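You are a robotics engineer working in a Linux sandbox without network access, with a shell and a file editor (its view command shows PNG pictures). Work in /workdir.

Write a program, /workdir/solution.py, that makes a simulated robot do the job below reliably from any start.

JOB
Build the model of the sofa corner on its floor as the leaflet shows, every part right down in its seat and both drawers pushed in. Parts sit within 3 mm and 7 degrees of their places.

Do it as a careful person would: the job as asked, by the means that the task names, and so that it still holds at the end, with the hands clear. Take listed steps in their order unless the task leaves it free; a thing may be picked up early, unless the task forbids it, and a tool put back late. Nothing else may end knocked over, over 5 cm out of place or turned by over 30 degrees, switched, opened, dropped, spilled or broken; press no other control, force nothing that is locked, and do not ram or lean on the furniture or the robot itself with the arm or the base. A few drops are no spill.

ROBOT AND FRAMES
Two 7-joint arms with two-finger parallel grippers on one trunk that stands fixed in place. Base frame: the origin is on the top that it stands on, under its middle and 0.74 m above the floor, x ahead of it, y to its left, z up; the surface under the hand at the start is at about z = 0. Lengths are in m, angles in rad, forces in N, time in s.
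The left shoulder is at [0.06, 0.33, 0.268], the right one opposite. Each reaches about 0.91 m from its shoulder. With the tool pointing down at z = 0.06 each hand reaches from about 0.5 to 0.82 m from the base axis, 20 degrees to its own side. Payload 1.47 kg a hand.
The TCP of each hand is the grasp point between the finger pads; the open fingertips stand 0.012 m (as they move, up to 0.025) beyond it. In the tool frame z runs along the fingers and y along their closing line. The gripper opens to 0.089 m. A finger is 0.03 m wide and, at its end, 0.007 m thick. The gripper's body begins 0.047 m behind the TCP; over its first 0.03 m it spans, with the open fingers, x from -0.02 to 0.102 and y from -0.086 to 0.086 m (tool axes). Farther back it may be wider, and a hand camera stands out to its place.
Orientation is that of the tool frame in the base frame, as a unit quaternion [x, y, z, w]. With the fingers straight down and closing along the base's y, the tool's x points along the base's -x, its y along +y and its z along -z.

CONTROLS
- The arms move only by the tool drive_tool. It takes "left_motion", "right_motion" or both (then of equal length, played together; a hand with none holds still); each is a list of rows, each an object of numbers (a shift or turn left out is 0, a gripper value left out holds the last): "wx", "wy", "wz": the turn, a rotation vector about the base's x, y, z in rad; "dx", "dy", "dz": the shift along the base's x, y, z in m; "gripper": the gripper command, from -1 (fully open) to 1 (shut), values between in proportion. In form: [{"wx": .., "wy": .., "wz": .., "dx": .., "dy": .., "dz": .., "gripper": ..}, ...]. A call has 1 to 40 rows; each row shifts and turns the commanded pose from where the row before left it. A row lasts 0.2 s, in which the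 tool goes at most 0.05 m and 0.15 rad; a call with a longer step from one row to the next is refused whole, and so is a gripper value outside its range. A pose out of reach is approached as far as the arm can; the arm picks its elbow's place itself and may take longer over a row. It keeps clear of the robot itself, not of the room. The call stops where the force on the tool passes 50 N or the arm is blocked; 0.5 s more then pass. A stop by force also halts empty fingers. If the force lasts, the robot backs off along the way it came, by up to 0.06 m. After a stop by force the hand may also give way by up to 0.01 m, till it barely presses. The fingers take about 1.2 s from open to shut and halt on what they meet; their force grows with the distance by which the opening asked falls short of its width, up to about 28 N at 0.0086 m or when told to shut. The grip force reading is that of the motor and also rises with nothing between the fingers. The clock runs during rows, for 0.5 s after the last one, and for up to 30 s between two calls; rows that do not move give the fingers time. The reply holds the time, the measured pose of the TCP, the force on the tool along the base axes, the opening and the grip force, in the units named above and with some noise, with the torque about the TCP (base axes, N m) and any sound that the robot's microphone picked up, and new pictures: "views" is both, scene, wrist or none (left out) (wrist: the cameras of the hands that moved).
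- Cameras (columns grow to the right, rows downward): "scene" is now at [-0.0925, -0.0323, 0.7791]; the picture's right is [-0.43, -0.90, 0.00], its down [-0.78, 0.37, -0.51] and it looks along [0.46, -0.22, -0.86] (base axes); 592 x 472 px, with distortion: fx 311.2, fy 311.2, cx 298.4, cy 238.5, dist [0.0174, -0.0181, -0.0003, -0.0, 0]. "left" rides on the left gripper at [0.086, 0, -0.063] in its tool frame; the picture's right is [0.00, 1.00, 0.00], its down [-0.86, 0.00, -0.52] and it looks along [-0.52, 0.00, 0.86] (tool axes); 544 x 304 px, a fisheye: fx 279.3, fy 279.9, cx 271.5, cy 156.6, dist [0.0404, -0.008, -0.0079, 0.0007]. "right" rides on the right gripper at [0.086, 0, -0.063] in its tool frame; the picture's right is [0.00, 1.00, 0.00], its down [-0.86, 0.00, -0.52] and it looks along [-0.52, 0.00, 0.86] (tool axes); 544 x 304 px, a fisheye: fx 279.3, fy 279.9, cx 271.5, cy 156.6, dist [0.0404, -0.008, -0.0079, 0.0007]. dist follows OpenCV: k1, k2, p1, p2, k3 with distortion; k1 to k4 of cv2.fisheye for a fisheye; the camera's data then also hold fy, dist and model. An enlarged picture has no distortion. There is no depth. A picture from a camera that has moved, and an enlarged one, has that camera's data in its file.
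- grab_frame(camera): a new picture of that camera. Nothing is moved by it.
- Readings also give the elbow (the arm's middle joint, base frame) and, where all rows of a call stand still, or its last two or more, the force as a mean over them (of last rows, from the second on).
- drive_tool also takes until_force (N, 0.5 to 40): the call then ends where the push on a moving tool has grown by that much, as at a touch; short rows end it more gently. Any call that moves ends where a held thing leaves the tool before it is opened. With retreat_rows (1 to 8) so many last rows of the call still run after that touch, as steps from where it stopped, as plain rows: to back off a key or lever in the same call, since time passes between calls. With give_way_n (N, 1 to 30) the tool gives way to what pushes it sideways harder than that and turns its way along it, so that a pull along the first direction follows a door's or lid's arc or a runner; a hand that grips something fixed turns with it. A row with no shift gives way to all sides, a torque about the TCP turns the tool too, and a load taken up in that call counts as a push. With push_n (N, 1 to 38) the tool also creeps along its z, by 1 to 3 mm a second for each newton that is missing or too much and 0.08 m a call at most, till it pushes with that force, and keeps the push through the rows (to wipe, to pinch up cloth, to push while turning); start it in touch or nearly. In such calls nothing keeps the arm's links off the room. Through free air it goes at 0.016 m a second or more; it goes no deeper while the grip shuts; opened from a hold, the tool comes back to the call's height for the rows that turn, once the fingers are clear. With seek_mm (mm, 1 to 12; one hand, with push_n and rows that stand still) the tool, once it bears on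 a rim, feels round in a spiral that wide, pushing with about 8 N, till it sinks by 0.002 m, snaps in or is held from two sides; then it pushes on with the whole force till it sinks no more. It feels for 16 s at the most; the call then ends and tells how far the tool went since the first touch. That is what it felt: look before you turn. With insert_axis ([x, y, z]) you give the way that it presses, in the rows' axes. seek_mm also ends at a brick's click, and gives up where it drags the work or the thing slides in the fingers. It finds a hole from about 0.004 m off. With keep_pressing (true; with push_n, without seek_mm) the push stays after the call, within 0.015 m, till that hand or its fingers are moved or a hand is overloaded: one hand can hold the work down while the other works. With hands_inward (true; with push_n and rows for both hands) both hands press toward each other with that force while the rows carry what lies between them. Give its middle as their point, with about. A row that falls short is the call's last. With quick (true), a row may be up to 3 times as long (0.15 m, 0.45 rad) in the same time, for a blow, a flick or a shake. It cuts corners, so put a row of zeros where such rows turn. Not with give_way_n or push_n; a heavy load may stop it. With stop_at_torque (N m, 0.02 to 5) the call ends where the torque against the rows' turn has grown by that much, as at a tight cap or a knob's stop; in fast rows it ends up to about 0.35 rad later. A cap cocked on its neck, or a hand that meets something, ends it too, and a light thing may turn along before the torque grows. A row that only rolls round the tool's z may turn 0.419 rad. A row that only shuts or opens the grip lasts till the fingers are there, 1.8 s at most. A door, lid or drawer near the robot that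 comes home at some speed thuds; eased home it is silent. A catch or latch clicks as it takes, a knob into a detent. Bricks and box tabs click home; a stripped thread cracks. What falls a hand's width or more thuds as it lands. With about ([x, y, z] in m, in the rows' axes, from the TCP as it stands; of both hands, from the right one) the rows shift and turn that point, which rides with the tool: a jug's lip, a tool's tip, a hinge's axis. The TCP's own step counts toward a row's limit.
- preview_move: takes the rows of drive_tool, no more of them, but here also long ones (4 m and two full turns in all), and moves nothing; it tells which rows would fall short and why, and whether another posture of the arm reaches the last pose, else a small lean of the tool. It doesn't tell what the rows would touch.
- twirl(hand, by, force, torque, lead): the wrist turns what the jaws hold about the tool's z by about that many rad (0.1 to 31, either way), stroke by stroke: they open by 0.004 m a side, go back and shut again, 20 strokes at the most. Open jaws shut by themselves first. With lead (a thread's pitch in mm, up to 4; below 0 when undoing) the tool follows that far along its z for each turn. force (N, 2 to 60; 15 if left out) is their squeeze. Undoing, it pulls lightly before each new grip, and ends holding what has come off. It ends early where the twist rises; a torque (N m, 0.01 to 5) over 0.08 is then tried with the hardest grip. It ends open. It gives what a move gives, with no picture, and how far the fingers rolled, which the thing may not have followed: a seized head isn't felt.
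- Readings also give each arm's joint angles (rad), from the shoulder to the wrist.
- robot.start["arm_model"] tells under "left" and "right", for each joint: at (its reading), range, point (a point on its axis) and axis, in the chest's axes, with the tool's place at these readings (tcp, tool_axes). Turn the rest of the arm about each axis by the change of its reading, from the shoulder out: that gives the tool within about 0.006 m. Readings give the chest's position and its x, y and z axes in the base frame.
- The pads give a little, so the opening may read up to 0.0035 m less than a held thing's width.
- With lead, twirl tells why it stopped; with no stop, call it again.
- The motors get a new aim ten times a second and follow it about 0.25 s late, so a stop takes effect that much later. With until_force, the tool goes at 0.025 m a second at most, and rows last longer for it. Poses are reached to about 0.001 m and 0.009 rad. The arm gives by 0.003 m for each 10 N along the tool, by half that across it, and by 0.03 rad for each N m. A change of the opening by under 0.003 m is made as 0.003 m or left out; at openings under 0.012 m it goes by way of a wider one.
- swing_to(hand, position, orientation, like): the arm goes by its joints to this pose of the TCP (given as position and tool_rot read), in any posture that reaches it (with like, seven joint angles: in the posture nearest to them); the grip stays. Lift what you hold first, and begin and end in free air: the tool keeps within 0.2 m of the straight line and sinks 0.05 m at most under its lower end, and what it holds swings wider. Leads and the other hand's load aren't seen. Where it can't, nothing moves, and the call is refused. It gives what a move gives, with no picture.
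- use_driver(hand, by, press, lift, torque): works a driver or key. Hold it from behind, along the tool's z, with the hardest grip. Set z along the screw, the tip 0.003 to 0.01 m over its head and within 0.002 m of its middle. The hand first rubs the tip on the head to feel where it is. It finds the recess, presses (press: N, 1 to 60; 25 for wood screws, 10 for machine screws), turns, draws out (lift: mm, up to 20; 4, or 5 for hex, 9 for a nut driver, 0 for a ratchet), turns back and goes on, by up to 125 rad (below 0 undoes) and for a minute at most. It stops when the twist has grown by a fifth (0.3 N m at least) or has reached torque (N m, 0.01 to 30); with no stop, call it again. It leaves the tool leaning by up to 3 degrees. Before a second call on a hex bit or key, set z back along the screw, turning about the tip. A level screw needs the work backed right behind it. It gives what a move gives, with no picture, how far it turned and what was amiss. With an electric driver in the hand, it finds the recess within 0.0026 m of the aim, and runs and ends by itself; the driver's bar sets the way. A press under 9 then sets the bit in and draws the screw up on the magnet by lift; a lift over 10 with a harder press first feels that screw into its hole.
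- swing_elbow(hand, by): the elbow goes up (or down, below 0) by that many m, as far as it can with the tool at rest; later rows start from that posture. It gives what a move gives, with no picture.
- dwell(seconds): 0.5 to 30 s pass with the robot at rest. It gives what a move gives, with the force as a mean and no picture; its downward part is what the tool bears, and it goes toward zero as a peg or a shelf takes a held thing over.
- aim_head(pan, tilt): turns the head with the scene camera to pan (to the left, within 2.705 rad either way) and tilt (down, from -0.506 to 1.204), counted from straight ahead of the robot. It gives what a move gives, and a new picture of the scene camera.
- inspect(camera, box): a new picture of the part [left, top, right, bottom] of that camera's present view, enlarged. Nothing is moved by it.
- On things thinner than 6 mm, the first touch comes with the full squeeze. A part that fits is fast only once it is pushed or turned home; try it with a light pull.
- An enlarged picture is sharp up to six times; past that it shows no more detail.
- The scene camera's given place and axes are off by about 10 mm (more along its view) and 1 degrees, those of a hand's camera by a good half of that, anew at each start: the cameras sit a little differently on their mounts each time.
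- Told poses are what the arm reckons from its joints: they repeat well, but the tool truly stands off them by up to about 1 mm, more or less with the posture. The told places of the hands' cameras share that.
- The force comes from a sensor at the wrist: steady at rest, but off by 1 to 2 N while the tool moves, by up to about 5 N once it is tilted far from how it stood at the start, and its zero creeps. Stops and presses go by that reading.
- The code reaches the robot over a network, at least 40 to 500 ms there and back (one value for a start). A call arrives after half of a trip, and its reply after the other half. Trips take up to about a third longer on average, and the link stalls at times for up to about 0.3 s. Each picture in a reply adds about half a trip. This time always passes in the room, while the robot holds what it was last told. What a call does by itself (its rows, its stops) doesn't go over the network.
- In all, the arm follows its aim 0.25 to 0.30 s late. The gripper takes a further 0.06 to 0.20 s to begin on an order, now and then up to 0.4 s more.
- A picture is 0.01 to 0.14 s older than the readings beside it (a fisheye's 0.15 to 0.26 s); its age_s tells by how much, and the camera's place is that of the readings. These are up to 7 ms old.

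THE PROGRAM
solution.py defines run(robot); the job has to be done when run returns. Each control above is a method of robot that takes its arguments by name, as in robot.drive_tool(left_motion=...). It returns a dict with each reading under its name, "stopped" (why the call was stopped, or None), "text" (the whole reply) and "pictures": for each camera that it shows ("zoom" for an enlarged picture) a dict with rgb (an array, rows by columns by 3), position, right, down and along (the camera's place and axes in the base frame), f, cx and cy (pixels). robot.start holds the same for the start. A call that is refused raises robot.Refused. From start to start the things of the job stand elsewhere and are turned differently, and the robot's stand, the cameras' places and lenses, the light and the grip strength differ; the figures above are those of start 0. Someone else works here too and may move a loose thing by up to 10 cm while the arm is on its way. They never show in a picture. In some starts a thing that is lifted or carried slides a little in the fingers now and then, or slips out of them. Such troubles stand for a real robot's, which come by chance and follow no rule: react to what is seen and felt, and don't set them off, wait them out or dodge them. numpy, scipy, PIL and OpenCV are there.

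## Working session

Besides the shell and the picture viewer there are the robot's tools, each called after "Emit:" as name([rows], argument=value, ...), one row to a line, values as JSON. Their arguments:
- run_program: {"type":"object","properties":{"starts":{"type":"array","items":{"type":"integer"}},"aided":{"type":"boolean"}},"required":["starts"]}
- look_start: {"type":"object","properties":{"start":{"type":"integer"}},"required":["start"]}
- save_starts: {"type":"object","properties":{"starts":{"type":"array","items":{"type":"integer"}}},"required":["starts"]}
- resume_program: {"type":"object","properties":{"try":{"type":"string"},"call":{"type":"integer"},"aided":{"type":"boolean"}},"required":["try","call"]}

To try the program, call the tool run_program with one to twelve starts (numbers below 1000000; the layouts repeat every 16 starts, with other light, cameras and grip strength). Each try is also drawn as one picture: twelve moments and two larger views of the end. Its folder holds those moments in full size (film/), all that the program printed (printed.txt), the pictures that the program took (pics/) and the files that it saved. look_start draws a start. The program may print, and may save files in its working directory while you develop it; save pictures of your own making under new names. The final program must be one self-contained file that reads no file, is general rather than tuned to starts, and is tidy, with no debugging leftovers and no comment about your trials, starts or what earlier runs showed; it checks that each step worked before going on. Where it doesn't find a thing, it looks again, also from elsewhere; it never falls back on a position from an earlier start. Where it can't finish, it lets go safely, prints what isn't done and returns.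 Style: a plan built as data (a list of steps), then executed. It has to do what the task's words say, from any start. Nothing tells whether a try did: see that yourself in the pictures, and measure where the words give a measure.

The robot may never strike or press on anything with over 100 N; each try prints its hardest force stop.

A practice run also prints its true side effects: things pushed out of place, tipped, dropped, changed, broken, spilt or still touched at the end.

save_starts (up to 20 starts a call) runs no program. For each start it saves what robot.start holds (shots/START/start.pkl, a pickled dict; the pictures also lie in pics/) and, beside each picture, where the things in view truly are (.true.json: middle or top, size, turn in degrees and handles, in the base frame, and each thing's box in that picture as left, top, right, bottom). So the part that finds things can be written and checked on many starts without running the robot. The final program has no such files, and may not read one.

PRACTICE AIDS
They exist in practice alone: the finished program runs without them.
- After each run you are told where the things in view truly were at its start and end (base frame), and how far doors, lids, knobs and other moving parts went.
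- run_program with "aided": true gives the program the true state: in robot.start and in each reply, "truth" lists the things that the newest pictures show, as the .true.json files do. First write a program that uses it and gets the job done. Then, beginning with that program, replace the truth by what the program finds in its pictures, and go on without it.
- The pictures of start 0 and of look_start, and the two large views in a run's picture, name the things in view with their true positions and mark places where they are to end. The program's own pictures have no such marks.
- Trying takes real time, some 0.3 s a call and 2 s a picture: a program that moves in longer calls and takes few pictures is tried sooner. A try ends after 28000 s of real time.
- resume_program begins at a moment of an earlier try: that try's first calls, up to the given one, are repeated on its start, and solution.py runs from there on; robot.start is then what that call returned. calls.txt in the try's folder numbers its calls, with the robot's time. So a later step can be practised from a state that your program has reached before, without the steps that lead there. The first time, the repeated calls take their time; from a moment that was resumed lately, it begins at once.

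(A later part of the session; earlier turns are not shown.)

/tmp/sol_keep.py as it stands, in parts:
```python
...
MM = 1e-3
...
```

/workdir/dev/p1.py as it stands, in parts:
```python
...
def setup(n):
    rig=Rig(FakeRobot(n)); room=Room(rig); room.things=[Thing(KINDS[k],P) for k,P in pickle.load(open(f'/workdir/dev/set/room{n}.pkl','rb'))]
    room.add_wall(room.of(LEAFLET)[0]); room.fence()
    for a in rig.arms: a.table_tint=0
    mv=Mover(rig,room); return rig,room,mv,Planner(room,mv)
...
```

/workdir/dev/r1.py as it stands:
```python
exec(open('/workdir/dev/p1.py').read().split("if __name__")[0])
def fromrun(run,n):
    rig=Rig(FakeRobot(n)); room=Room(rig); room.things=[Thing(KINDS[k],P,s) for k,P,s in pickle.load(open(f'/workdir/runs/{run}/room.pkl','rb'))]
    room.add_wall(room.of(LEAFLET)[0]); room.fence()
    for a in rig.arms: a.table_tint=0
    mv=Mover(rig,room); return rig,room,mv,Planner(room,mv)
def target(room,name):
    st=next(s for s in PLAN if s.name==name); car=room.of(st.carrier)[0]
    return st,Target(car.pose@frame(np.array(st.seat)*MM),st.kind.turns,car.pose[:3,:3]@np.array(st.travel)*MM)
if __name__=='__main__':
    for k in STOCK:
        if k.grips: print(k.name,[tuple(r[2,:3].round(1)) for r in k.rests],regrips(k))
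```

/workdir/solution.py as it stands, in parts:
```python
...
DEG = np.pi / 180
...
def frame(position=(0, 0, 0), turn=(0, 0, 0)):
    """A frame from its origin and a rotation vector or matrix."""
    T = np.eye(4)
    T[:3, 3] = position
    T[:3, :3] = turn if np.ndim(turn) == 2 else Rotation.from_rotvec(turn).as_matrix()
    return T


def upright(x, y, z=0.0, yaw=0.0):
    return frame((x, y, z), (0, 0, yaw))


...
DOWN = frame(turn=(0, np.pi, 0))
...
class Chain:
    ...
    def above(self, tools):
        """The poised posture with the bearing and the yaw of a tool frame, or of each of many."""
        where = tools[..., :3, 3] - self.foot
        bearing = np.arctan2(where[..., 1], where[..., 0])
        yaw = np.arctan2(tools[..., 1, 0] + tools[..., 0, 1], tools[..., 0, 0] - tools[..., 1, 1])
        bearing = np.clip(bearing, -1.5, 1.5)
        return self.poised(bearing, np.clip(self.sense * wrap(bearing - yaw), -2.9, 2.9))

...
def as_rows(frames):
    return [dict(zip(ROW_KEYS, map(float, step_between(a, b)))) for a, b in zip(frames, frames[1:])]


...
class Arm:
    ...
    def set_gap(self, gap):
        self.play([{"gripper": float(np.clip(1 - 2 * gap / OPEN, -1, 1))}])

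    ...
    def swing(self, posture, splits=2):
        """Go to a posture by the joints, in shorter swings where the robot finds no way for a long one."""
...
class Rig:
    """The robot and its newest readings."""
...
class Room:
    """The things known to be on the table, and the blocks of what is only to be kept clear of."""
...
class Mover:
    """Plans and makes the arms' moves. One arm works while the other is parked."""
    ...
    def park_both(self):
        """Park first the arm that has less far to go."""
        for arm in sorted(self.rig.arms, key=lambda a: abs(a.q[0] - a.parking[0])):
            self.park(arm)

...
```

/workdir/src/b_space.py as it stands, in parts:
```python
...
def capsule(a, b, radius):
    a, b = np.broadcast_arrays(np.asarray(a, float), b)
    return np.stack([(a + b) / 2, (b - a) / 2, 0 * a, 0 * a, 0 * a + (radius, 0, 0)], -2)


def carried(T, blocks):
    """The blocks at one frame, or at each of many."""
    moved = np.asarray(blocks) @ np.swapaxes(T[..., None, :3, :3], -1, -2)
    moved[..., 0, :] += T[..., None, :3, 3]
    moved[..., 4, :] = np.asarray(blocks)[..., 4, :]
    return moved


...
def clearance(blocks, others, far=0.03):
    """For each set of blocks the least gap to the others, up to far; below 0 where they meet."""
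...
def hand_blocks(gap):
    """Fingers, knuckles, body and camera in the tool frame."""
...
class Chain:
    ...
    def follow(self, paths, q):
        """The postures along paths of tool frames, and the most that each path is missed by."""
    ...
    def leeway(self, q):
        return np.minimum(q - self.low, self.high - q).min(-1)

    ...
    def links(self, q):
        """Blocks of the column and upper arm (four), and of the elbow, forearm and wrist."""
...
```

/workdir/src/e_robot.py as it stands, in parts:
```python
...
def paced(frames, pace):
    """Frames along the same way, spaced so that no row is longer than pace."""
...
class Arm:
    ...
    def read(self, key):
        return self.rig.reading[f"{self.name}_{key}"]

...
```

```bash
cd /workdir; sed -n '/right trestle/,$p' runs/027_start1/log.txt | cut -c1-260 | head -60; echo; cat runs/027_start10/log.txt | cut -c1-200 | sed -n '1,200p' | grep -v "^floor\|^held\|^carrier" | head -70
```

```text
== right trestle t 733.60 697
carry R from [ 149. -385.   25.] w48 t-30/-30 m5/9 h[-10, 0, 23] so22
look trestle [-0.26  2.7  -0.  ] -0.24 0.79 1.00
TROUBLE the right hand can't take the trestle that way
== right trestle t 745.40 704
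detour R from [ 149. -382.   25.] w12 t-30/-30 m9/9 h[0, 1, 28] so14 to [370.  30.   0.] [0. 0. 1.]
faint trestle [ 149. -382.   25.] [0.23]
look trestle [-1.94 -1.31  0.  ] -0.03 0.84 1.00
TROUBLE the right hand can't take the trestle that way
== right trestle t 761.10 721
detour R from [ 147. -383.   25.] w48 t-45/-45 m9/9 h[-8, 0, 28] so14 to [370.  30.   0.] [0. 0. 1.]
TROUBLE the right arm was stopped: stopped in row 16 (right hand): the arm was blocked (arm near the robot's body); the commanded pose is now the measured one
== right trestle t 776.30 731
detour R from [ 147. -383.   25.] w48 t-45/-45 m9/9 h[-8, 0, 28] so14 to [370.  30.   0.] [0. 0. 1.]
TROUBLE the right hand can't take the trestle that way
== right trestle t 786.00 741
detour R from [ 147. -383.   25.] w48 t30/30 m9/9 h[-12, 0, 26] so14 to [370.  30.   0.] [0. 0. 1.]
TROUBLE the right hand can't take the trestle that way
== right trestle t 796.60 757
detour R from [ 147. -383.   25.] w48 t45/45 m9/9 h[-9, 0, 24] so14 to [430. 120.   0.] [0. 0. 1.]
TROUBLE the right hand can't take the trestle that way
== right trestle t 806.60 777
TROUBLE the trestle can't be taken as it was seen
== right trestle t 806.60 793
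found trestle [ 149.26 -383.41   25.  ] [0. 0. 1.] 85.46 ([0.53, 0.68, 0.57], 0.83)
== right trestle t 848.70 821
carry R from [ 149. -383.   25.] w48 t-30/-30 m5/9 h[-10, 0, 23] so22
TROUBLE the right hand can't take the trestle that way
== right trestle t 866.50 828
detour R from [ 149. -383.   25.] w12 t-30/-30 m9/9 h[0, 1, 28] so14 to [370.  30.   0.] [0. 0. 1.]
look trestle [-1.98  0.05  0.  ] -0.13 0.87 1.00
TROUBLE the right hand can't take the trestle that way
== right trestle t 878.10 836
detour R from [ 147. -383.   25.] w48 t-45/-45 m9/9 h[-8, 0, 28] so14 to [370.  30.   0.] [0. 0. 1.]
TROUBLE the right arm was stopped: stopped in row 14 (right hand): the arm was blocked (arm near the robot's body); the commanded pose is now the measured one
== right trestle t 892.50 846
detour R from [ 147. -383.   25.] w48 t-45/-45 m9/9 h[-8, 0, 28] so14 to [370.  30.   0.] [0. 0. 1.]
TROUBLE the right hand can't take the trestle that way
== right trestle t 901.10 857
detour R from [ 147. -383.   25.] w48 t30/30 m9/9 h[-12, 0, 26] so14 to [370.  30.   0.] [0. 0. 1.]
TROUBLE the right hand can't take the trestle that way
== right trestle t 911.90 869
detour R from [ 147. -383.   25.] w48 t45/45 m9/9 h[-9, 0, 24] so14 to [430. 120.   0.] [0. 0. 1.]
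TROUBLE the right hand can't take the trestle that way
== right trestle t 921.20 885
TROUBLE the trestle can't be taken as it was seen
== right trestle t 921.20 900
found trestle [ 149.22 -383.48   25.  ] [0. 0. 1.] 85.65 ([0.52, 0.69, 0.57], 0.81)
== right trestle t 961.30 924
carry R from [ 149. -383.   25.] w48 t-30/-30 m5/9 h[-10, 0, 23] so22
TROUBLE the right hand can't take the trestle that way
== right trestle t 977.60 930
detour R from [ 149. -383.   25.] w12 t-30/-30 m9/9 h[0, 1, 28] so14 to [370.  30.   0.] [0. 0. 1.]
look trestle [-2.05  0.1  -0.  ] -0.17 0.84 1.00
TROUBLE the right hand can't take the trestle that way
== right trestle t 989.70 938
detour R from [ 147. -383.   25.] w48 t-45/-45 m9/9 h[-8, 0, 28] so14 to [370.  30.   0.] [0. 0. 1.]
TROUBLE the right arm was stopped: stopped in row 14 (right hand): the arm was blocked (arm near the robot's body); the commanded pose is now the measured one
== right trestle t 1004.00 948
detour R from [ 147. -383.   25.] w48 t-45/-45 m9/9 h[-8, 0, 28] so14 to [370.  30.   0.] [0. 0. 1.]

leaflet [ 614.52 -248.89  131.  ] 0.98 1.00
leaflet [-5.91 -1.32  0.  ] 0.94
found window [ 461.4  -567.04   76.  ] [0. 0. 1.] 91.28 ([0.64, 0.79, 0.63, 0.8], 0.76)
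found base [339.84  79.47  11.9 ] [0. 0. 1.] -91.98 ([0.84, 0.84, 0.83, 0.81, 0.83], 0.97)
found back [479.46  24.33  25.  ] [0. 0. 1.] 80.18 ([0.84, 0.79, 0.73, 0.71, 0.71], 0.9)
found sideboard [ 100.99 -570.14   38.7 ] [0. 0. 1.] 69.99 ([0.63, 0.65, 0.59, 0.55, 0.63], 0.91)
found leg rack [219.98  45.13   8.  ] [0. 0. 1.] 89.95 ([0.63, 0.67, 0.36, 0.62, 0.56], 0.84)
found table top [ 297.69 -507.65    4.25] [0. 0. 1.] 83.47 ([0.83, 0.84, 0.81, 0.82, 0.79], 0.78)
found pad [ 474.79 -251.12    6.95] [0. 0. 1.] 113.57 ([0.84, 0.85, 0.82, 0.83, 0.84], 0.99)
found pad [444.71 186.76   6.95] [0. 0. 1.] 74.12 ([0.83, 0.86, 0.85, 0.84, 0.82], 0.98)
found armrest [346.51 229.55  16.1 ] [0. 0. 1.] 27.10 ([0.71, 0.71, 0.76, 0.72, 0.71], 0.97)
found armrest [171.63 204.35  16.1 ] [0. 0. 1.] 135.25 ([0.69, 0.68, 0.69, 0.66, 0.71], 0.9)
found drawer [ 376.26 -699.34    9.85] [0. 0. 1.] -71.34 ([0.59, 0.59, 0.65, 0.61, 0.61], 0.84)
found drawer [ 295.12 -659.7     9.85] [0. 0. 1.] -57.10 ([0.61, 0.6, 0.64, 0.65], 0.82)
found lamp stand [ 409.08 -779.12   56.  ] [0. 0. 1.] -0.00 ([0.69, 0.72], 0.84)
found vase [ 213.46 -593.39   18.4 ] [0. 0. 1.] 0.00 ([0.69, 0.66, 0.72, 0.64, 0.67], 0.95)
found lampshade [ 140.81 -706.38   13.5 ] [0. 0. 1.] -0.00 ([0.78, 0.77, 0.68, 0.6, 0.56], 0.85)
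found trestle [ 194.48 -549.66   25.  ] [0. 0. 1.] 101.91 ([0.59, 0.55, 0.54, 0.58, 0.54], 0.77)
found trestle [ 116.34 -403.57   25.  ] [0. 0. 1.] 85.74 ([0.47, 0.41, 0.24, 0.43, 0.49], 0.79)
found leg [107.83 111.03  19.5 ] [0. 0. 1.] -0.00 ([0.47, 0.58, 0.61, 0.61, 0.57], 0.85)
found leg [  62.88 -153.9    19.5 ] [0. 0. 1.] 0.00 ([0.64, 0.47, 0.58, 0.62, 0.5], 0.8)
found leg [421.4   41.34  19.5 ] [0. 0. 1.] 0.00 ([0.49, 0.2, 0.53, 0.41, 0.57], 0.77)
found leg [ 149.97 -294.23    6.23] [-0.    0.99  0.11] 118.71 ([0.34, 0.44, 0.37, 0.44, 0.44], 0.58)
== rear left leg t 201.60 400
carry R from [108. 111.  20.] w13 t-0/-0 m9/9 h[0, 0, 18] so22
look leg [0.33 0.04 0.  ] -0.00 0.87 1.00
grip 12.40 13.00 [-0.03 -0.13  0.  ] -0.00 0.81 0.64
insert True short 8.12 off [-0.34 -0.34  8.12  0.07  4.62 -1.04] [-0.3  0.2  0.1]
insert True short 9.45 off [ 0.84  0.08  9.45  3.62 -3.1  -0.89] [-0.4 -0.1  0.4]
insert True short -0.63 off [-0.65  0.18 -0.63  1.24  3.82 -0.91] [0.1 0.3 0.5]
after [-0.14 -0.28 -1.07 -2.83 -4.14  0.  ] 0.97 0.75
== rear right leg t 269.70 431
carry L from [  63. -154.   20.] w13 t-0/-0 m9/9 h[0, 0, 18] so22
look leg [-0.29 -1.09  0.  ] -0.00 0.89 1.00
grip 12.80 13.00 [-0.36  0.39 -0.  ] -0.00 0.77 0.66
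insert True short -0.29 off [-0.22  0.03 -0.29  1.84 -1.74 -2.56] [0.5 0.  0.2]
after [-0.04  0.19 -0.96 -1.86  1.47 -0.  ] 0.98 0.75
== front left leg t 310.00 450
carry L from [421.  41.  20.] w13 t-0/-0 m9/9 h[0, 0, 18] so22
look leg [-0.04 -0.24  0.  ] -0.00 0.91 1.00
grip 12.80 13.00 [-0.    0.28 -0.  ] 0.00 0.89 0.66
insert True short 8.99 off [ 0.24 -0.28  8.99 -1.57  2.56 -3.05] [ 0.6 -0.1 -0.7]
insert True short 0.11 off [-0.6  -0.12  0.11  5.69 -4.6   7.05] [0.5 0.1 0. ]
after [ 0.09 -0.1  -0.78 -0.29  0.84  0.  ] 0.98 0.75
== front right leg t 351.50 474
TROUBLE the leg can't be taken as it was seen
== front right leg t 351.50 487
faint lamp stand [ 409. -779.   56.] [0.2]
found leg [ 151.18 -294.92    6.23] [-0.    0.99  0.11] 118.18 ([0.37, 0.36, 0.49], 0.77)
== front right leg t 403.60 510
TROUBLE the leg can't be taken as it was seen
== front right leg t 403.60 517
found leg [ 151.32 -295.1     6.23] [-0.    0.99  0.11] 118.16 ([0.44, 0.33, 0.5], 0.83)
== front right leg t 444.50 535
TROUBLE the leg can't be taken as it was seen
== front right leg t 444.50 542
found leg [ 151.24 -295.16    6.23] [-0.    0.99  0.11] 117.94 ([0.47, 0.32, 0.5], 0.8)
== front right leg t 486.50 560
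TROUBLE the leg can't be taken as it was seen
== front right leg t 486.50 567
found leg [ 151.45 -295.09    6.23] [-0.    0.99  0.11] 118.36 ([0.47, 0.34, 0.51], 0.8)
== front right leg t 528.60 589
TROUBLE the leg can't be taken as it was seen
== front right leg t 528.60 597
found leg [ 151.28 -295.1     6.23] [-0.    0.99  0.11] 118.37 ([0.47, 0.34, 0.5], 0.8)
== front right leg t 571.80 615
TROUBLE the leg can't be taken as it was seen
== front right leg t 571.80 625
found leg [ 151.31 -295.32    6.23] [-0.    0.99  0.11] 118.27 ([0.45, 0.32, 0.51], 0.8)
== front right leg t 613.90 642
```

```bash
cd /workdir; grep -n "preview\|blocked" runs/027_start1/calls.txt | tail -12 | cut -c1-300; echo; tail -5 runs/027_start1/calls.txt | cut -c1-300; cat dev/x8.py | head -60
```

```text
617:617 978.1 s preview_move
619:619 985.7 s preview_move
622:622 990.0 s preview_move
623:623 994.2 s preview_move
626:626 1000.7 s preview_move
628:628 1008.1 s preview_move
631:631 1012.5 s preview_move
632:632 1012.6 s preview_move
633:633 1012.6 s preview_move
634:634 1012.7 s preview_move
635:635 1012.7 s preview_move
636:636 1012.8 s preview_move

635 1012.7 s preview_move
636 1012.8 s preview_move
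637 1014.8 s swing_to
638 1016.1 s aim_head
639 1016.2 s inspect
def say(*a): pass
def run(robot):
    import pickle
    rd=[robot.start]
    def tool():
        r=rd[0]; return frame(r["right_position"],Rotation.from_quat(r["right_tool_rot"]).as_matrix())
    def go(T,pace=0.04,g=None,**o):
        rows=as_rows(paced([tool(),T],pace))+[{}]
        if g is not None: rows[0]={**rows[0],"gripper":1-2*g/OPEN}
        rd[0]=robot.drive_tool(right_motion=rows[:40],**o); return rd[0]["stopped"]
    def grip(g): rd[0]=robot.drive_tool(right_motion=[{"gripper":1-2*g/OPEN}])
    def P(x,y,z,yaw=0): return frame((x*MM,y*MM,z*MM),(upright(0,0,0,yaw*DEG)@frame(turn=(np.pi,0,0)))[:3,:3])
    go(P(333,-169,140,15)); go(P(333,-169,140,-90)); go(P(333,-169,40,-90),0.01); grip(0); go(P(333,-169,80,-90)); go(P(330,-470,80,-90)); go(P(330,-470,40,-90),0.01); grip(0.04)
    go(P(330,-470,140,-90)); go(P(300,-220,140,0)); grip(0)
    for yaw,x0s in ((0,(10,17,24,31,38,46)),(180,(10,24,38,-50,-57,-64,-71))):
        go(P(330,-220,140,yaw*0.6)); go(P(330,-220,140,yaw))
        for x0 in x0s:
            X=346-x0 if yaw==0 else 386+x0
            if X>400: continue
            out=[]
            for z in (28,36,42,47,53):
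                go(P(X,-190,z,yaw)); s=go(P(X,-146,z,yaw),0.002,until_force=2.0); p=tool()[:3,3]/MM
                out.append(f"z{p[2]-97.4:.0f}:{-122-p[1]:.1f}{'' if s else '-'}")
                go(P(X,-190,z,yaw))
            print(yaw,f"x {x0}..{x0+40}",*out)
    go(P(330,-220,140,180)); grip(0.036)
    robot.aim_head(pan=-0.3,tilt=1.0)
    for k,(yaw,tilt) in enumerate(((180,0),(120,0.6),(180,0.8),(240,0.6))):
        T=P(330,-60,330,yaw); T=frame(T[:3,3],Rotation.from_rotvec((0,tilt,0)).as_matrix()@T[:3,:3]); go(P(330,-100,330,yaw)); go(T)
        v=View(robot.grab_frame(camera="scene")["pictures"]["scene"]); c=v.project(apply(tool(),(0.02,0,-0.06)))
        pic=robot.inspect(camera="scene",box=box_around(v,c,150,120))["pictures"]["zoom"]; v=View(pic); im=pic["rgb"][...,::-1].copy()
        cv2.imwrite(f"h{k}.jpg",im)
```

View /workdir/runs/027_start1/film.png

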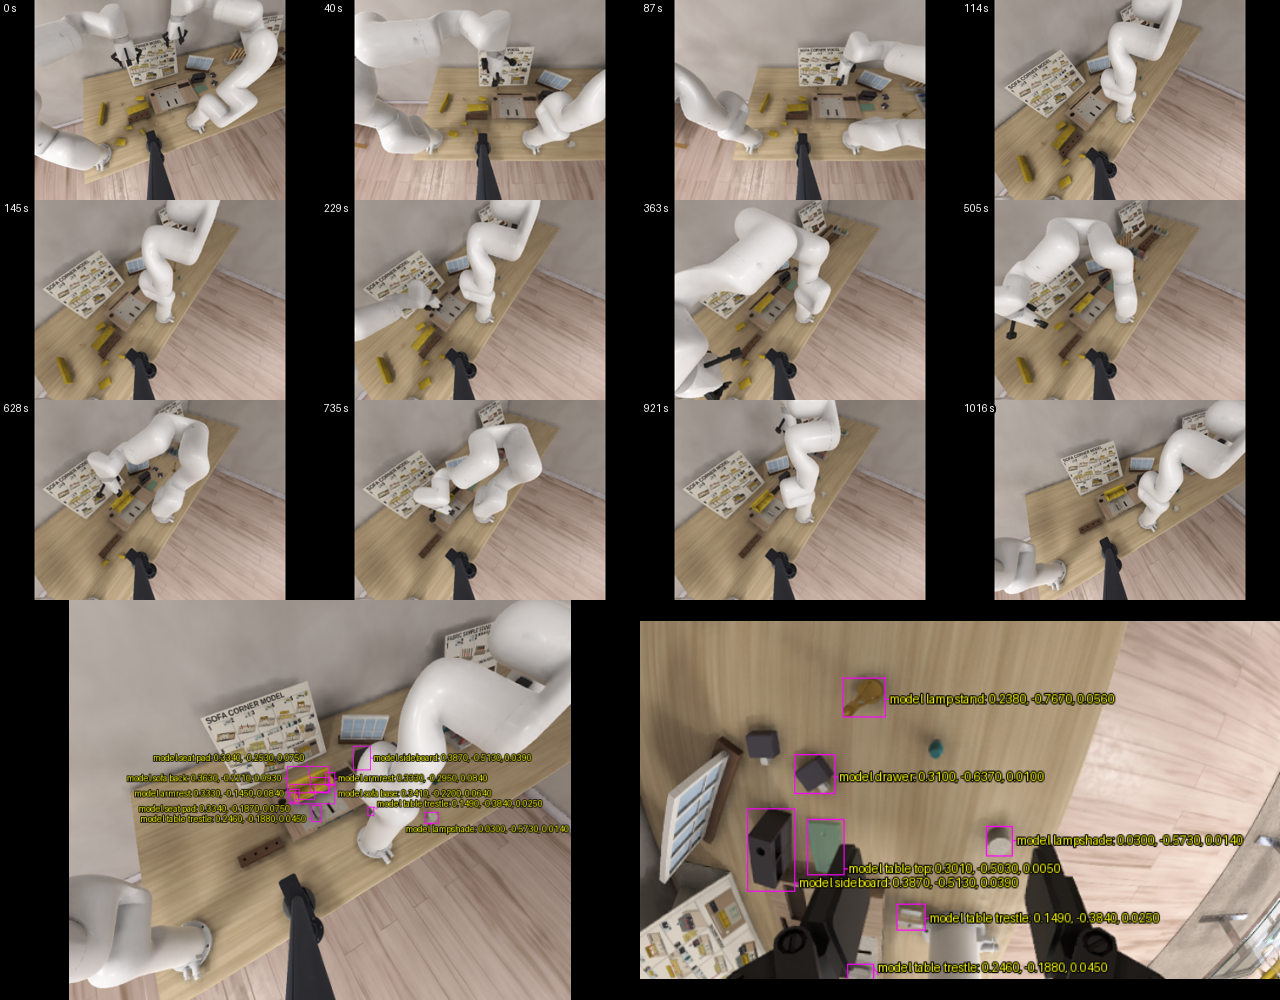

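```bash
cd /workdir; cat dev/build.py; cat > dev/x9.py <<'EOF'
def say(*a): pass
def run(robot):
    import pickle
    rig=Rig(robot); room=Room(rig); mv=Mover(rig,room); mv.park_both()
    arm=rig.arms[1]; out=[]
    for gap in (0.03,0.066):
      for yaw in (0,45,90,135,180,-135,-90,-45):
        def tool(r,z,tilt,side=0):
            return frame(arm.chain.foot+(r,0,z),(frame(turn=(0,tilt*DEG,0))@frame(turn=(side*DEG,0,0))@upright(0,0,0,yaw*DEG)@DOWN)[:3,:3])
        arm.swing(arm.chain.above(tool(0.3,0.2,0))); arm.set_gap(gap)
        for tilt,side in ((0,0),(15,0),(30,0),(45,0),(60,0),(0,30),(0,-30),(0,50),(0,-50)):
          for z in (0.02,0.08):
            frames=[tool(0.33,0.2,tilt,side),tool(0.3,z,tilt,side)]+[tool(r,z,tilt,side) for r in np.arange(0.26,0.04,-0.006)]
            t=robot.preview_move(right_motion=as_rows([arm.aim,*frames]))["text"]
            out.append((gap,yaw,tilt,side,z,arm.q,arm.aim,np.array(frames),t))
    pickle.dump(out,open('probe.pkl','wb'))
    for o in out[:6]: print(o[:5],o[-1][:600])
EOF
python dev/build.py dev/x9.py; tail -3 solution.py
```

```text
# usage: build.py [extra files...]  -> solution.py = src/*.py + extras
import sys,glob
txt=''.join(open(f).read() for f in sorted(glob.glob('/workdir/src/*.py')))
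for f in sys.argv[1:]: txt+='\n\n'+open(f).read()
open('/workdir/solution.py','w').write(txt); print(len(txt.splitlines()),'lines')
2273 lines
            out.append((gap,yaw,tilt,side,z,arm.q,arm.aim,np.array(frames),t))
    pickle.dump(out,open('probe.pkl','wb'))
    for o in out[:6]: print(o[:5],o[-1][:600])
```

Emit:
run_program(starts=[1])

```text
start 1: the program ran to its end; ended at 81 s after 326 calls; force stops 0; side effects: none; picture: runs/028_start1/film.png
truly, at the start (base frame, m): model sofa leg middle [0.365, 0.152, 0.02], turned 170.0 degrees; model sofa leg middle [0.468, -0.131, 0.02], turned 126.0 degrees; model sofa leg middle [0.136, -0.169, 0.02], turned 99.0 degrees; model sofa base middle [0.295, 0.036, 0.012], turned -87.0 degrees; model seat pad middle [0.093, 0.2, 0.007], turned 69.0 degrees; model armrest middle [0.106, 0.047, 0.016], turned -70.0 degrees; model seat pad middle [0.375, 0.001, 0.007], turned -104.0 degrees; model armrest middle [0.165, 0.129, 0.016], turned -11.0 degrees; model sofa back middle [0.328, 0.291, 0.025], turned -14.0 degrees; model table trestle middle [0.149, -0.384, 0.025], turned -95.0 degrees; model table top middle [0.301, -0.503, 0.005], turned 94.0 degrees; model sideboard middle [0.387, -0.513, 0.039], turned -97.0 degrees; model drawer middle [0.31, -0.637, 0.01], turned -143.0 degrees; model drawer middle [0.393, -0.672, 0.01], turned -175.0 degrees; model window middle [0.509, -0.574, 0.076], turned -120.0 degrees; model leaflet middle [0.61, -0.177, 0.133], turned -88.0 degrees
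truly, at the end (base frame, m): model sofa leg middle [0.365, 0.152, 0.02], turned 170.0 degrees; model sofa leg middle [0.468, -0.131, 0.02], turned 126.0 degrees; model sofa leg middle [0.136, -0.169, 0.02], turned 99.0 degrees; model sofa base middle [0.295, 0.036, 0.012], turned -87.0 degrees; model seat pad middle [0.093, 0.2, 0.007], turned 69.0 degrees; model armrest middle [0.106, 0.047, 0.016], turned -70.0 degrees; model seat pad middle [0.375, 0.001, 0.007], turned -104.0 degrees; model armrest middle [0.165, 0.129, 0.016], turned -11.0 degrees; model sofa back middle [0.328, 0.291, 0.025], turned -14.0 degrees; model table trestle middle [0.149, -0.384, 0.025], turned -95.0 degrees; model table trestle middle [0.173, -0.517, 0.025], turned -103.0 degrees; model table top middle [0.301, -0.503, 0.005], turned 94.0 degrees; model lamp stand middle [0.238, -0.767, 0.056], turned -54.0 degrees; model lampshade middle [0.03, -0.573, 0.014], turned -107.0 degrees; model sideboard middle [0.387, -0.513, 0.039], turned -97.0 degrees; model drawer middle [0.31, -0.637, 0.01], turned -143.0 degrees
(0.03, 0, 0, 0, 0.02) right hand would fall short: row 17, 18, 19, 20, 21, 22, 23, 24, 25, 26, 27, 28, 29, 30, 31, 32, 33, 34, 35, 36, 37, 38, 39 (row 17: the arm would meet the robot's body; short by 0.007 m and 0.0 rad; no clear posture reaches the last pose from here)
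(0.03, 0, 0, 0, 0.08) right hand would fall short: row 17, 18, 19, 20, 21, 22, 23, 24, 25, 26, 27, 28, 29, 30, 31, 32, 33, 34, 35, 36, 37, 38, 39 (row 17: the arm would meet the robot's body; short by 0.005 m and 0.0 rad; no clear posture reaches the last pose from here)
(0.03, 0, 15, 0, 0.02) right hand would fall short: row 21, 22, 23, 24, 25, 26, 27, 28, 29, 30, 31, 32, 33, 34, 35, 36, 37, 38, 39 (row 21: the arm would meet the robot's body; short by 0.004 m and 0.0 rad; no clear posture reaches the last pose from here)
(0.03, 0, 15, 0, 0.08) right hand would fall short: row 22, 23, 24, 25, 26, 27, 28, 29, 30, 31, 32, 33, 34, 35, 36, 37, 38, 39 (row 22: the arm would meet the robot's body; short by 0.007 m and 0.0 rad; no clear posture reaches the last pose from here)
(0.03, 0, 30, 0, 0.02) right hand would fall short: row 27, 28, 29, 30, 31, 32, 33, 34, 35, 36, 37, 38, 39 (row 27: the arm would meet the robot's body; short by 0.008 m and 0.0 rad; no clear posture reaches the last pose from here)
(0.03, 0, 30, 0, 0.08) right hand would fall short: row 28, 29, 30, 31, 32, 33, 34, 35, 36, 37, 38, 39 (row 28: the arm would meet the robot's body; short by 0.008 m and 0.0 rad; no clear posture reaches the last pose from here)
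```

```bash
cd /workdir; cat > dev/r2.py <<'EOF'
exec(open('/workdir/dev/r1.py').read().split("if __name__=='__main__':\n    for k")[0])
import re
rig,room,mv,pl=setup(1); arm=rig.arms[1]; ch=arm.chain
out=pickle.load(open('/workdir/runs/028_start1/probe.pkl','rb'))
col=[capsule(ch.foot,ch.points[0],0.0)]
rows=[]
for gap,yaw,tilt_,side,z,q,aim,frames,t in out:
    m=re.search(r'\(row (\d+): ([^;]*);',t)
    if not m: print(gap,yaw,tilt_,side,z,'OK',t[:80]); continue
    k=int(m[1])-1
    if k<3: print(gap,yaw,tilt_,side,z,'early',k,m[2]); continue
    path=np.array(paced([aim,*frames[:k]],0.02)); post,miss=ch.follow(path[None],q); qq=post[0,-1]
    hb=carried(frames[k-1],hand_blocks(gap)); L=ch.links(qq[None])[0]
    hc=[clearance(b[None],col,0.3) for b in hb]; lc=[clearance(b[None],col,0.3) for b in L[4:]]
    own=[min(clearance(b[None],[o],0.3) for b in [*hb,*L[6:]]) for o in L[1:4]]
    r=frames[k-1][0,3]-ch.foot[0]
    rows.append((gap,yaw,tilt_,side,z,r,m[2],np.array(hc),np.array(lc),own,qq))
    if gap==0.03 and z==0.02 or gap>0.05 and z==0.02 and side==0 and yaw in(90,45): print(gap,yaw,tilt_,side,z,f'r {r*1e3:.0f}',m[2][:34],'| hand',int(np.argmin(hc)),f'{min(hc)*1e3:.0f}','link',int(np.argmin(lc)),f'{min(lc)*1e3:.0f}','own',(np.array(own)*1e3).round(),f'lee {ch.leeway(qq):.2f} q4 {qq[3]:.2f}')
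pickle.dump(rows,open('/workdir/dev/probe_rows.pkl','wb'))
EOF
python dev/r2.py | cut -c1-170
```

```text
0.03 0 0 0 0.02 r 182 the arm would meet the robot's bod | hand 11 78 link 2 44 own [  6. -11.  -8.] lee -0.15 q4 3.26
0.03 0 15 0 0.02 r 158 the arm would meet the robot's bod | hand 11 70 link 2 88 own [42. 32. 26.] lee -0.14 q4 3.11
0.03 0 30 0 0.02 r 122 the arm would meet the robot's bod | hand 11 56 link 2 118 own [56. 61. 26.] lee -0.12 q4 3.00
0.03 0 45 0 0.02 r 98 the arm would meet the robot's bod | hand 11 58 link 2 155 own [75. 87. 61.] lee -0.08 q4 2.87
0.03 0 60 0 0.02 r 92 the arm would meet the robot's bod | hand 0 65 link 4 177 own [100. 100.  81.] lee -0.05 q4 2.68
0.03 0 0 30 0.02 r 182 the arm would meet the robot's bod | hand 11 79 link 3 88 own [70. 33. 26.] lee -1.12 q4 3.08
0.03 0 0 -30 0.02 r 182 the arm would meet the robot's bod | hand 11 79 link 3 88 own [ 4.  4. 26.] lee 0.07 q4 3.09
0.03 0 0 50 0.02 r 164 the arm would meet the robot's bod | hand 11 67 link 3 134 own [107.  82.  58.] lee -1.51 q4 2.90
0.03 0 0 -50 0.02 r 164 the arm would meet the robot's bod | hand 11 67 link 3 134 own [32. 37. 58.] lee 0.26 q4 2.90
0.03 45 0 0 0.02 r 188 the arm would meet the robot's bod | hand 11 121 link 2 50 own [14. -5. -2.] lee -0.08 q4 3.24
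0.03 45 15 0 0.02 r 122 the arm would meet the robot's bod | hand 11 81 link 2 51 own [15. -4. -1.] lee -0.07 q4 3.23
0.03 45 30 0 0.02 r 110 the arm would meet the robot's bod | hand 3 75 link 2 106 own [60. 51. 26.] lee 0.11 q4 3.05
0.03 45 45 0 0.02 r 110 the arm would meet the robot's bod | hand 3 74 link 2 165 own [ 90. 110.  66.] lee 0.33 q4 2.83
0.03 45 60 0 0.02 r 116 the arm would meet the robot's bod | hand 3 81 link 4 201 own [120. 146.  88.] lee 0.56 q4 2.60
0.03 45 0 30 0.02 r 134 the arm would meet the robot's bod | hand 7 81 link 2 52 own [44. -3.  0.] lee -0.07 q4 3.23
0.03 45 0 -30 0.02 r 242 the arm would meet the robot's bod | hand 11 159 link 3 139 own [59. 65. 59.] lee -0.34 q4 2.89
0.03 45 0 50 0.02 r 134 the arm would meet the robot's bod | hand 7 85 link 3 117 own [106.  66.  36.] lee 0.19 q4 2.97
0.03 45 0 -50 0.02 r 182 the arm would meet the robot's bod | hand 11 99 link 3 145 own [49. 59. 63.] lee -0.72 q4 2.86
0.03 90 0 0 0.02 r 182 the arm would meet the robot's bod | hand 6 118 link 2 44 own [  9. -11.  -8.] lee -0.10 q4 3.26
0.03 90 15 0 0.02 r 140 the arm would meet the robot's bod | hand 6 88 link 2 70 own [33. 15. 18.] lee -0.01 q4 3.17
0.03 90 30 0 0.02 r 122 the arm would meet the robot's bod | hand 6 85 link 2 117 own [68. 62. 26.] lee 0.15 q4 3.00
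0.03 90 45 0 0.02 r 116 the arm would meet the robot's bod | hand 3 83 link 2 171 own [ 95. 116.  68.] lee 0.35 q4 2.81
0.03 90 60 0 0.02 r 116 the arm would meet the robot's bod | hand 3 84 link 4 201 own [122. 154.  88.] lee 0.56 q4 2.60
0.03 90 0 30 0.02 r 152 the arm would meet the robot's bod | hand 6 90 link 3 67 own [59. 13. 16.] lee -0.02 q4 3.18
0.03 90 0 -30 0.02 r 152 the arm would meet the robot's bod | hand 6 90 link 3 66 own [-6. -7. 15.] lee -0.02 q4 3.17
0.03 90 0 50 0.02 r 146 the arm would meet the robot's bod | hand 6 86 link 3 123 own [110.  72.  53.] lee 0.22 q4 2.94
0.03 90 0 -50 0.02 r 146 the arm would meet the robot's bod | hand 6 86 link 3 123 own [34. 35. 53.] lee 0.05 q4 2.94
0.03 135 0 0 0.02 r 182 the arm would meet the robot's bod | hand 9 125 link 2 44 own [  9. -11.  -8.] lee -0.10 q4 3.26
0.03 135 15 0 0.02 r 116 the arm would meet the robot's bod | hand 5 81 link 2 45 own [ 11. -10.  -7.] lee -0.09 q4 3.25
0.03 135 30 0 0.02 r 110 the arm would meet the robot's bod | hand 3 75 link 2 106 own [64. 51. 26.] lee 0.11 q4 3.05
0.03 135 45 0 0.02 r 110 the arm would meet the robot's bod | hand 3 74 link 2 165 own [ 94. 110.  66.] lee 0.33 q4 2.83
0.03 135 60 0 0.02 r 116 the arm would meet the robot's bod | hand 3 81 link 4 201 own [124. 166.  88.] lee 0.56 q4 2.60
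0.03 135 0 30 0.02 r 122 the arm would meet the robot's bod | hand 9 64 link 2 42 own [ 37. -13. -10.] lee -0.10 q4 3.26
0.03 135 0 -30 0.02 r 140 the arm would meet the robot's bod | hand 6 88 link 2 58 own [-11. -13.   6.] lee -0.05 q4 3.21
0.03 135 0 50 0.02 r 110 the arm would meet the robot's bod | hand 9 65 link 3 106 own [104.  55.  26.] lee 0.14 q4 3.02
0.03 135 0 -50 0.02 r 134 the arm would meet the robot's bod | hand 6 86 link 3 117 own [29. 29. 36.] lee 0.19 q4 2.97
0.03 180 0 0 0.02 r 182 the arm would meet the robot's bod | hand 9 120 link 2 44 own [ 10. -11.  -8.] lee -0.10 q4 3.26
0.03 180 15 0 0.02 r 116 the arm would meet the robot's bod | hand 9 76 link 2 45 own [ 12. -10.  -7.] lee -0.09 q4 3.25
0.03 180 30 0 0.02 r 92 the arm would meet the robot's bod | hand 0 68 link 2 88 own [55. 33. 26.] lee 0.05 q4 3.11
0.03 180 45 0 0.02 r 92 the arm would meet the robot's bod | hand 0 65 link 2 149 own [88. 94. 59.] lee 0.27 q4 2.89
0.03 180 60 0 0.02 r 92 the arm would meet the robot's bod | hand 0 65 link 4 177 own [115. 146.  81.] lee 0.48 q4 2.68
0.03 180 0 30 0.02 r 122 the arm would meet the robot's bod | hand 9 63 link 2 42 own [ 38. -13. -10.] lee -0.10 q4 3.26
0.03 180 0 -30 0.02 r 128 the arm would meet the robot's bod | hand 9 69 link 2 48 own [-16. -19.  -4.] lee -0.08 q4 3.24
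0.03 180 0 50 0.02 r 116 the arm would meet the robot's bod | hand 9 70 link 3 109 own [107.  58.  26.] lee 0.15 q4 3.01
0.03 180 0 -50 0.02 r 116 the arm would meet the robot's bod | hand 9 70 link 3 109 own [20. 20. 26.] lee 0.15 q4 3.01
0.03 -135 0 0 0.02 r 182 the arm would meet the robot's bod | hand 9 125 link 2 44 own [ 11. -11.  -8.] lee -0.10 q4 3.26
0.03 -135 15 0 0.02 r 116 the arm would meet the robot's bod | hand 2 81 link 2 45 own [ 13. -10.  -7.] lee -0.09 q4 3.25
0.03 -135 30 0 0.02 r 110 the arm would meet the robot's bod | hand 0 75 link 2 106 own [68. 51. 26.] lee 0.11 q4 3.04
0.03 -135 45 0 0.02 r 110 the arm would meet the robot's bod | hand 0 74 link 2 165 own [ 98. 110.  66.] lee 0.33 q4 2.83
0.03 -135 60 0 0.02 r 116 the arm would meet the robot's bod | hand 0 81 link 4 201 own [127. 166.  88.] lee 0.56 q4 2.60
0.03 -135 0 30 0.02 r 134 the arm would meet the robot's bod | hand 6 82 link 2 51 own [48. -4. -1.] lee -0.07 q4 3.23
0.03 -135 0 -30 0.02 r 128 the arm would meet the robot's bod | hand 9 70 link 2 49 own [-14. -18.  -3.] lee -0.08 q4 3.24
0.03 -135 0 50 0.02 r 134 the arm would meet the robot's bod | hand 6 86 link 3 117 own [112.  66.  37.] lee 0.19 q4 2.97
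0.03 -135 0 -50 0.02 r 110 the arm would meet the robot's bod | hand 9 65 link 3 106 own [19. 19. 26.] lee 0.14 q4 3.02
0.03 -90 0 0 0.02 r 182 the arm would meet the robot's bod | hand 6 118 link 2 44 own [ 12. -11.  -8.] lee -0.10 q4 3.26
0.03 -90 15 0 0.02 r 140 the arm would meet the robot's bod | hand 6 88 link 2 70 own [38. 15. 18.] lee -0.01 q4 3.17
0.03 -90 30 0 0.02 r 122 the arm would meet the robot's bod | hand 6 85 link 2 118 own [76. 63. 26.] lee 0.15 q4 3.00
0.03 -90 45 0 0.02 r 110 the arm would meet the robot's bod | hand 0 77 link 2 165 own [101. 110.  66.] lee 0.33 q4 2.83
0.03 -90 60 0 0.02 r 116 the arm would meet the robot's bod | hand 0 84 link 4 201 own [129. 154.  88.] lee 0.56 q4 2.60
0.03 -90 0 30 0.02 r 146 the arm would meet the robot's bod | hand 6 84 link 2 61 own [59.  6.  9.] lee -0.04 q4 3.20
0.03 -90 0 -30 0.02 r 146 the arm would meet the robot's bod | hand 6 84 link 3 62 own [-2. -6. 10.] lee -0.03 q4 3.19
0.03 -90 0 50 0.02 r 146 the arm would meet the robot's bod | hand 6 86 link 3 123 own [117.  72.  53.] lee 0.04 q4 2.94
0.03 -90 0 -50 0.02 r 146 the arm would meet the robot's bod | hand 6 86 link 3 123 own [44. 45. 53.] lee 0.22 q4 2.94
0.03 -45 0 0 0.02 r 182 the arm would meet the robot's bod | hand 11 116 link 2 44 own [  9. -11.  -8.] lee -0.10 q4 3.26
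0.03 -45 15 0 0.02 r 116 the arm would meet the robot's bod | hand 11 77 link 2 45 own [ 10. -10.  -7.] lee -0.09 q4 3.25
0.03 -45 30 0 0.02 r 110 the arm would meet the robot's bod | hand 0 75 link 2 106 own [61. 51. 26.] lee 0.11 q4 3.04
0.03 -45 45 0 0.02 r 110 the arm would meet the robot's bod | hand 0 74 link 2 165 own [ 92. 110.  66.] lee 0.33 q4 2.83
0.03 -45 60 0 0.02 r 116 the arm would meet the robot's bod | hand 0 81 link 4 201 own [121. 137.  88.] lee 0.56 q4 2.60
0.03 -45 0 30 0.02 r 158 the arm would meet the robot's bod | hand 11 76 link 3 71 own [64. 17. 20.] lee -0.28 q4 3.16
0.03 -45 0 -30 0.02 r 140 the arm would meet the robot's bod | hand 7 87 link 2 58 own [-13. -15.   6.] lee -0.05 q4 3.21
0.03 -45 0 50 0.02 r 158 the arm would meet the robot's bod | hand 11 74 link 3 130 own [112.  79.  56.] lee -0.74 q4 2.91
0.03 -45 0 -50 0.02 r 134 the arm would meet the robot's bod | hand 7 85 link 3 117 own [26. 26. 37.] lee 0.19 q4 2.97
0.066 45 0 0 0.02 r 188 the arm would meet the robot's bod | hand 11 121 link 2 50 own [13. -5. -2.] lee -0.08 q4 3.24
0.066 45 15 0 0.02 r 122 the arm would meet the robot's bod | hand 5 80 link 2 51 own [14. -4. -1.] lee -0.07 q4 3.23
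0.066 45 30 0 0.02 r 122 the arm would meet the robot's bod | hand 3 80 link 2 117 own [63. 62. 26.] lee 0.15 q4 3.00
0.066 45 45 0 0.02 r 122 the arm would meet the robot's bod | hand 3 82 link 2 176 own [ 94. 121.  70.] lee 0.37 q4 2.79
0.066 45 60 0 0.02 r 116 the arm would meet the robot's bod | hand 3 81 link 4 201 own [118. 146.  88.] lee 0.56 q4 2.60
0.066 90 0 0 0.02 r 182 the arm would meet the robot's bod | hand 6 104 link 2 44 own [  8. -11.  -8.] lee -0.10 q4 3.26
0.066 90 15 0 0.02 r 146 the arm would meet the robot's bod | hand 6 81 link 2 76 own [37. 21. 24.] lee 0.01 q4 3.15
0.066 90 30 0 0.02 r 134 the arm would meet the robot's bod | hand 6 87 link 2 129 own [72. 74. 40.] lee 0.19 q4 2.96
0.066 90 45 0 0.02 r 128 the arm would meet the robot's bod | hand 3 86 link 2 181 own [ 99. 126.  73.] lee 0.39 q4 2.77
0.066 90 60 0 0.02 r 122 the arm would meet the robot's bod | hand 3 85 link 4 207 own [123. 144.  90.] lee 0.58 q4 2.58
```

```bash
cd /workdir; cat > dev/r3.py <<'EOF'
exec(open('/workdir/dev/r1.py').read().split("if __name__=='__main__':\n    for k")[0])
import re
rig,room,mv,pl=setup(1); arm=rig.arms[1]; ch=arm.chain
out=pickle.load(open('/workdir/runs/028_start1/probe.pkl','rb'))
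col=[capsule(ch.foot,ch.points[0],0.0)]
D=[]
for gap,yaw,tilt_,side,z,q,aim,frames,t in out:
    m=re.search(r'\(row (\d+): ([^;]*); short by ([\d.]+)',t); k=int(m[1])-1
    path=np.array(paced([aim,*frames[:k+1]],0.02)); post,miss=ch.follow(path[None],q); qq=post[0,-1]
    if ch.leeway(qq)<0.03: continue
    D.append((gap,yaw,tilt_,side,z,frames[k],m[2],float(m[3])))
print(len(D),set(d[6] for d in D))
for d in (0,6,12,18,24,30):
    dist=np.array([clearance(carried(x[5],hand_blocks(min(x[0]+2*d*MM,0.12))),col,0.3) for x in D])*1e3
    print(d,np.percentile(dist,[0,10,50,90,100]).round(), 'yaw180',dist[[x[1]==180 and x[3]==0 for x in D]].mean().round(),'yaw135',dist[[abs(x[1])==135 and x[3]==0 for x in D]].mean().round())
dist=np.array([clearance(carried(x[5],hand_blocks(x[0])),col,0.3) for x in D])*1e3
for x,dd in zip(D,dist):
    if x[3]==0 and x[1] in (180,135,90) and x[2]>=30: print(x[:5],round(dd),x[7])
EOF
python dev/r3.py
```

```text
138 {"the arm would meet the robot's body"}
0 [51. 61. 75. 80. 81.] yaw180 70.0 yaw135 75.0
6 [51. 61. 73. 78. 81.] yaw180 73.0 yaw135 74.0
12 [51. 60. 72. 79. 87.] yaw180 77.0 yaw135 74.0
18 [51. 57. 70. 81. 94.] yaw180 82.0 yaw135 75.0
24 [ 47.  54.  67.  85. 103.] yaw180 87.0 yaw135 78.0
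30 [ 46.  54.  67.  89. 109.] yaw180 90.0 yaw135 80.0
(0.03, 90, 30, 0, 0.02) 79 0.004
(0.03, 90, 30, 0, 0.08) 79 0.003
(0.03, 90, 45, 0, 0.02) 77 0.004
(0.03, 90, 45, 0, 0.08) 77 0.008
(0.03, 90, 60, 0, 0.02) 78 0.004
(0.03, 90, 60, 0, 0.08) 78 0.007
(0.03, 135, 30, 0, 0.02) 69 0.004
(0.03, 135, 30, 0, 0.08) 81 0.004
(0.03, 135, 45, 0, 0.02) 68 0.005
(0.03, 135, 45, 0, 0.08) 80 0.005
(0.03, 135, 60, 0, 0.02) 75 0.007
(0.03, 135, 60, 0, 0.08) 75 0.009
(0.03, 180, 30, 0, 0.02) 62 0.007
(0.03, 180, 30, 0, 0.08) 79 0.005
(0.03, 180, 45, 0, 0.02) 59 0.006
(0.03, 180, 45, 0, 0.08) 77 0.008
(0.03, 180, 60, 0, 0.02) 59 0.007
(0.03, 180, 60, 0, 0.08) 76 0.008
(0.066, 90, 30, 0, 0.02) 81 0.003
(0.066, 90, 30, 0, 0.08) 75 0.007
(0.066, 90, 45, 0, 0.02) 80 0.004
(0.066, 90, 45, 0, 0.08) 74 0.006
(0.066, 90, 60, 0, 0.02) 79 0.005
(0.066, 90, 60, 0, 0.08) 67 0.006
(0.066, 135, 30, 0, 0.02) 74 0.003
(0.066, 135, 30, 0, 0.08) 80 0.003
(0.066, 135, 45, 0, 0.02) 76 0.007
(0.066, 135, 45, 0, 0.08) 76 0.004
(0.066, 135, 60, 0, 0.02) 76 0.008
(0.066, 135, 60, 0, 0.08) 70 0.004
(0.066, 180, 30, 0, 0.08) 76 0.006
(0.066, 180, 45, 0, 0.02) 64 0.004
(0.066, 180, 45, 0, 0.08) 75 0.008
(0.066, 180, 60, 0, 0.02) 64 0.004
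(0.066, 180, 60, 0, 0.08) 75 0.008
```

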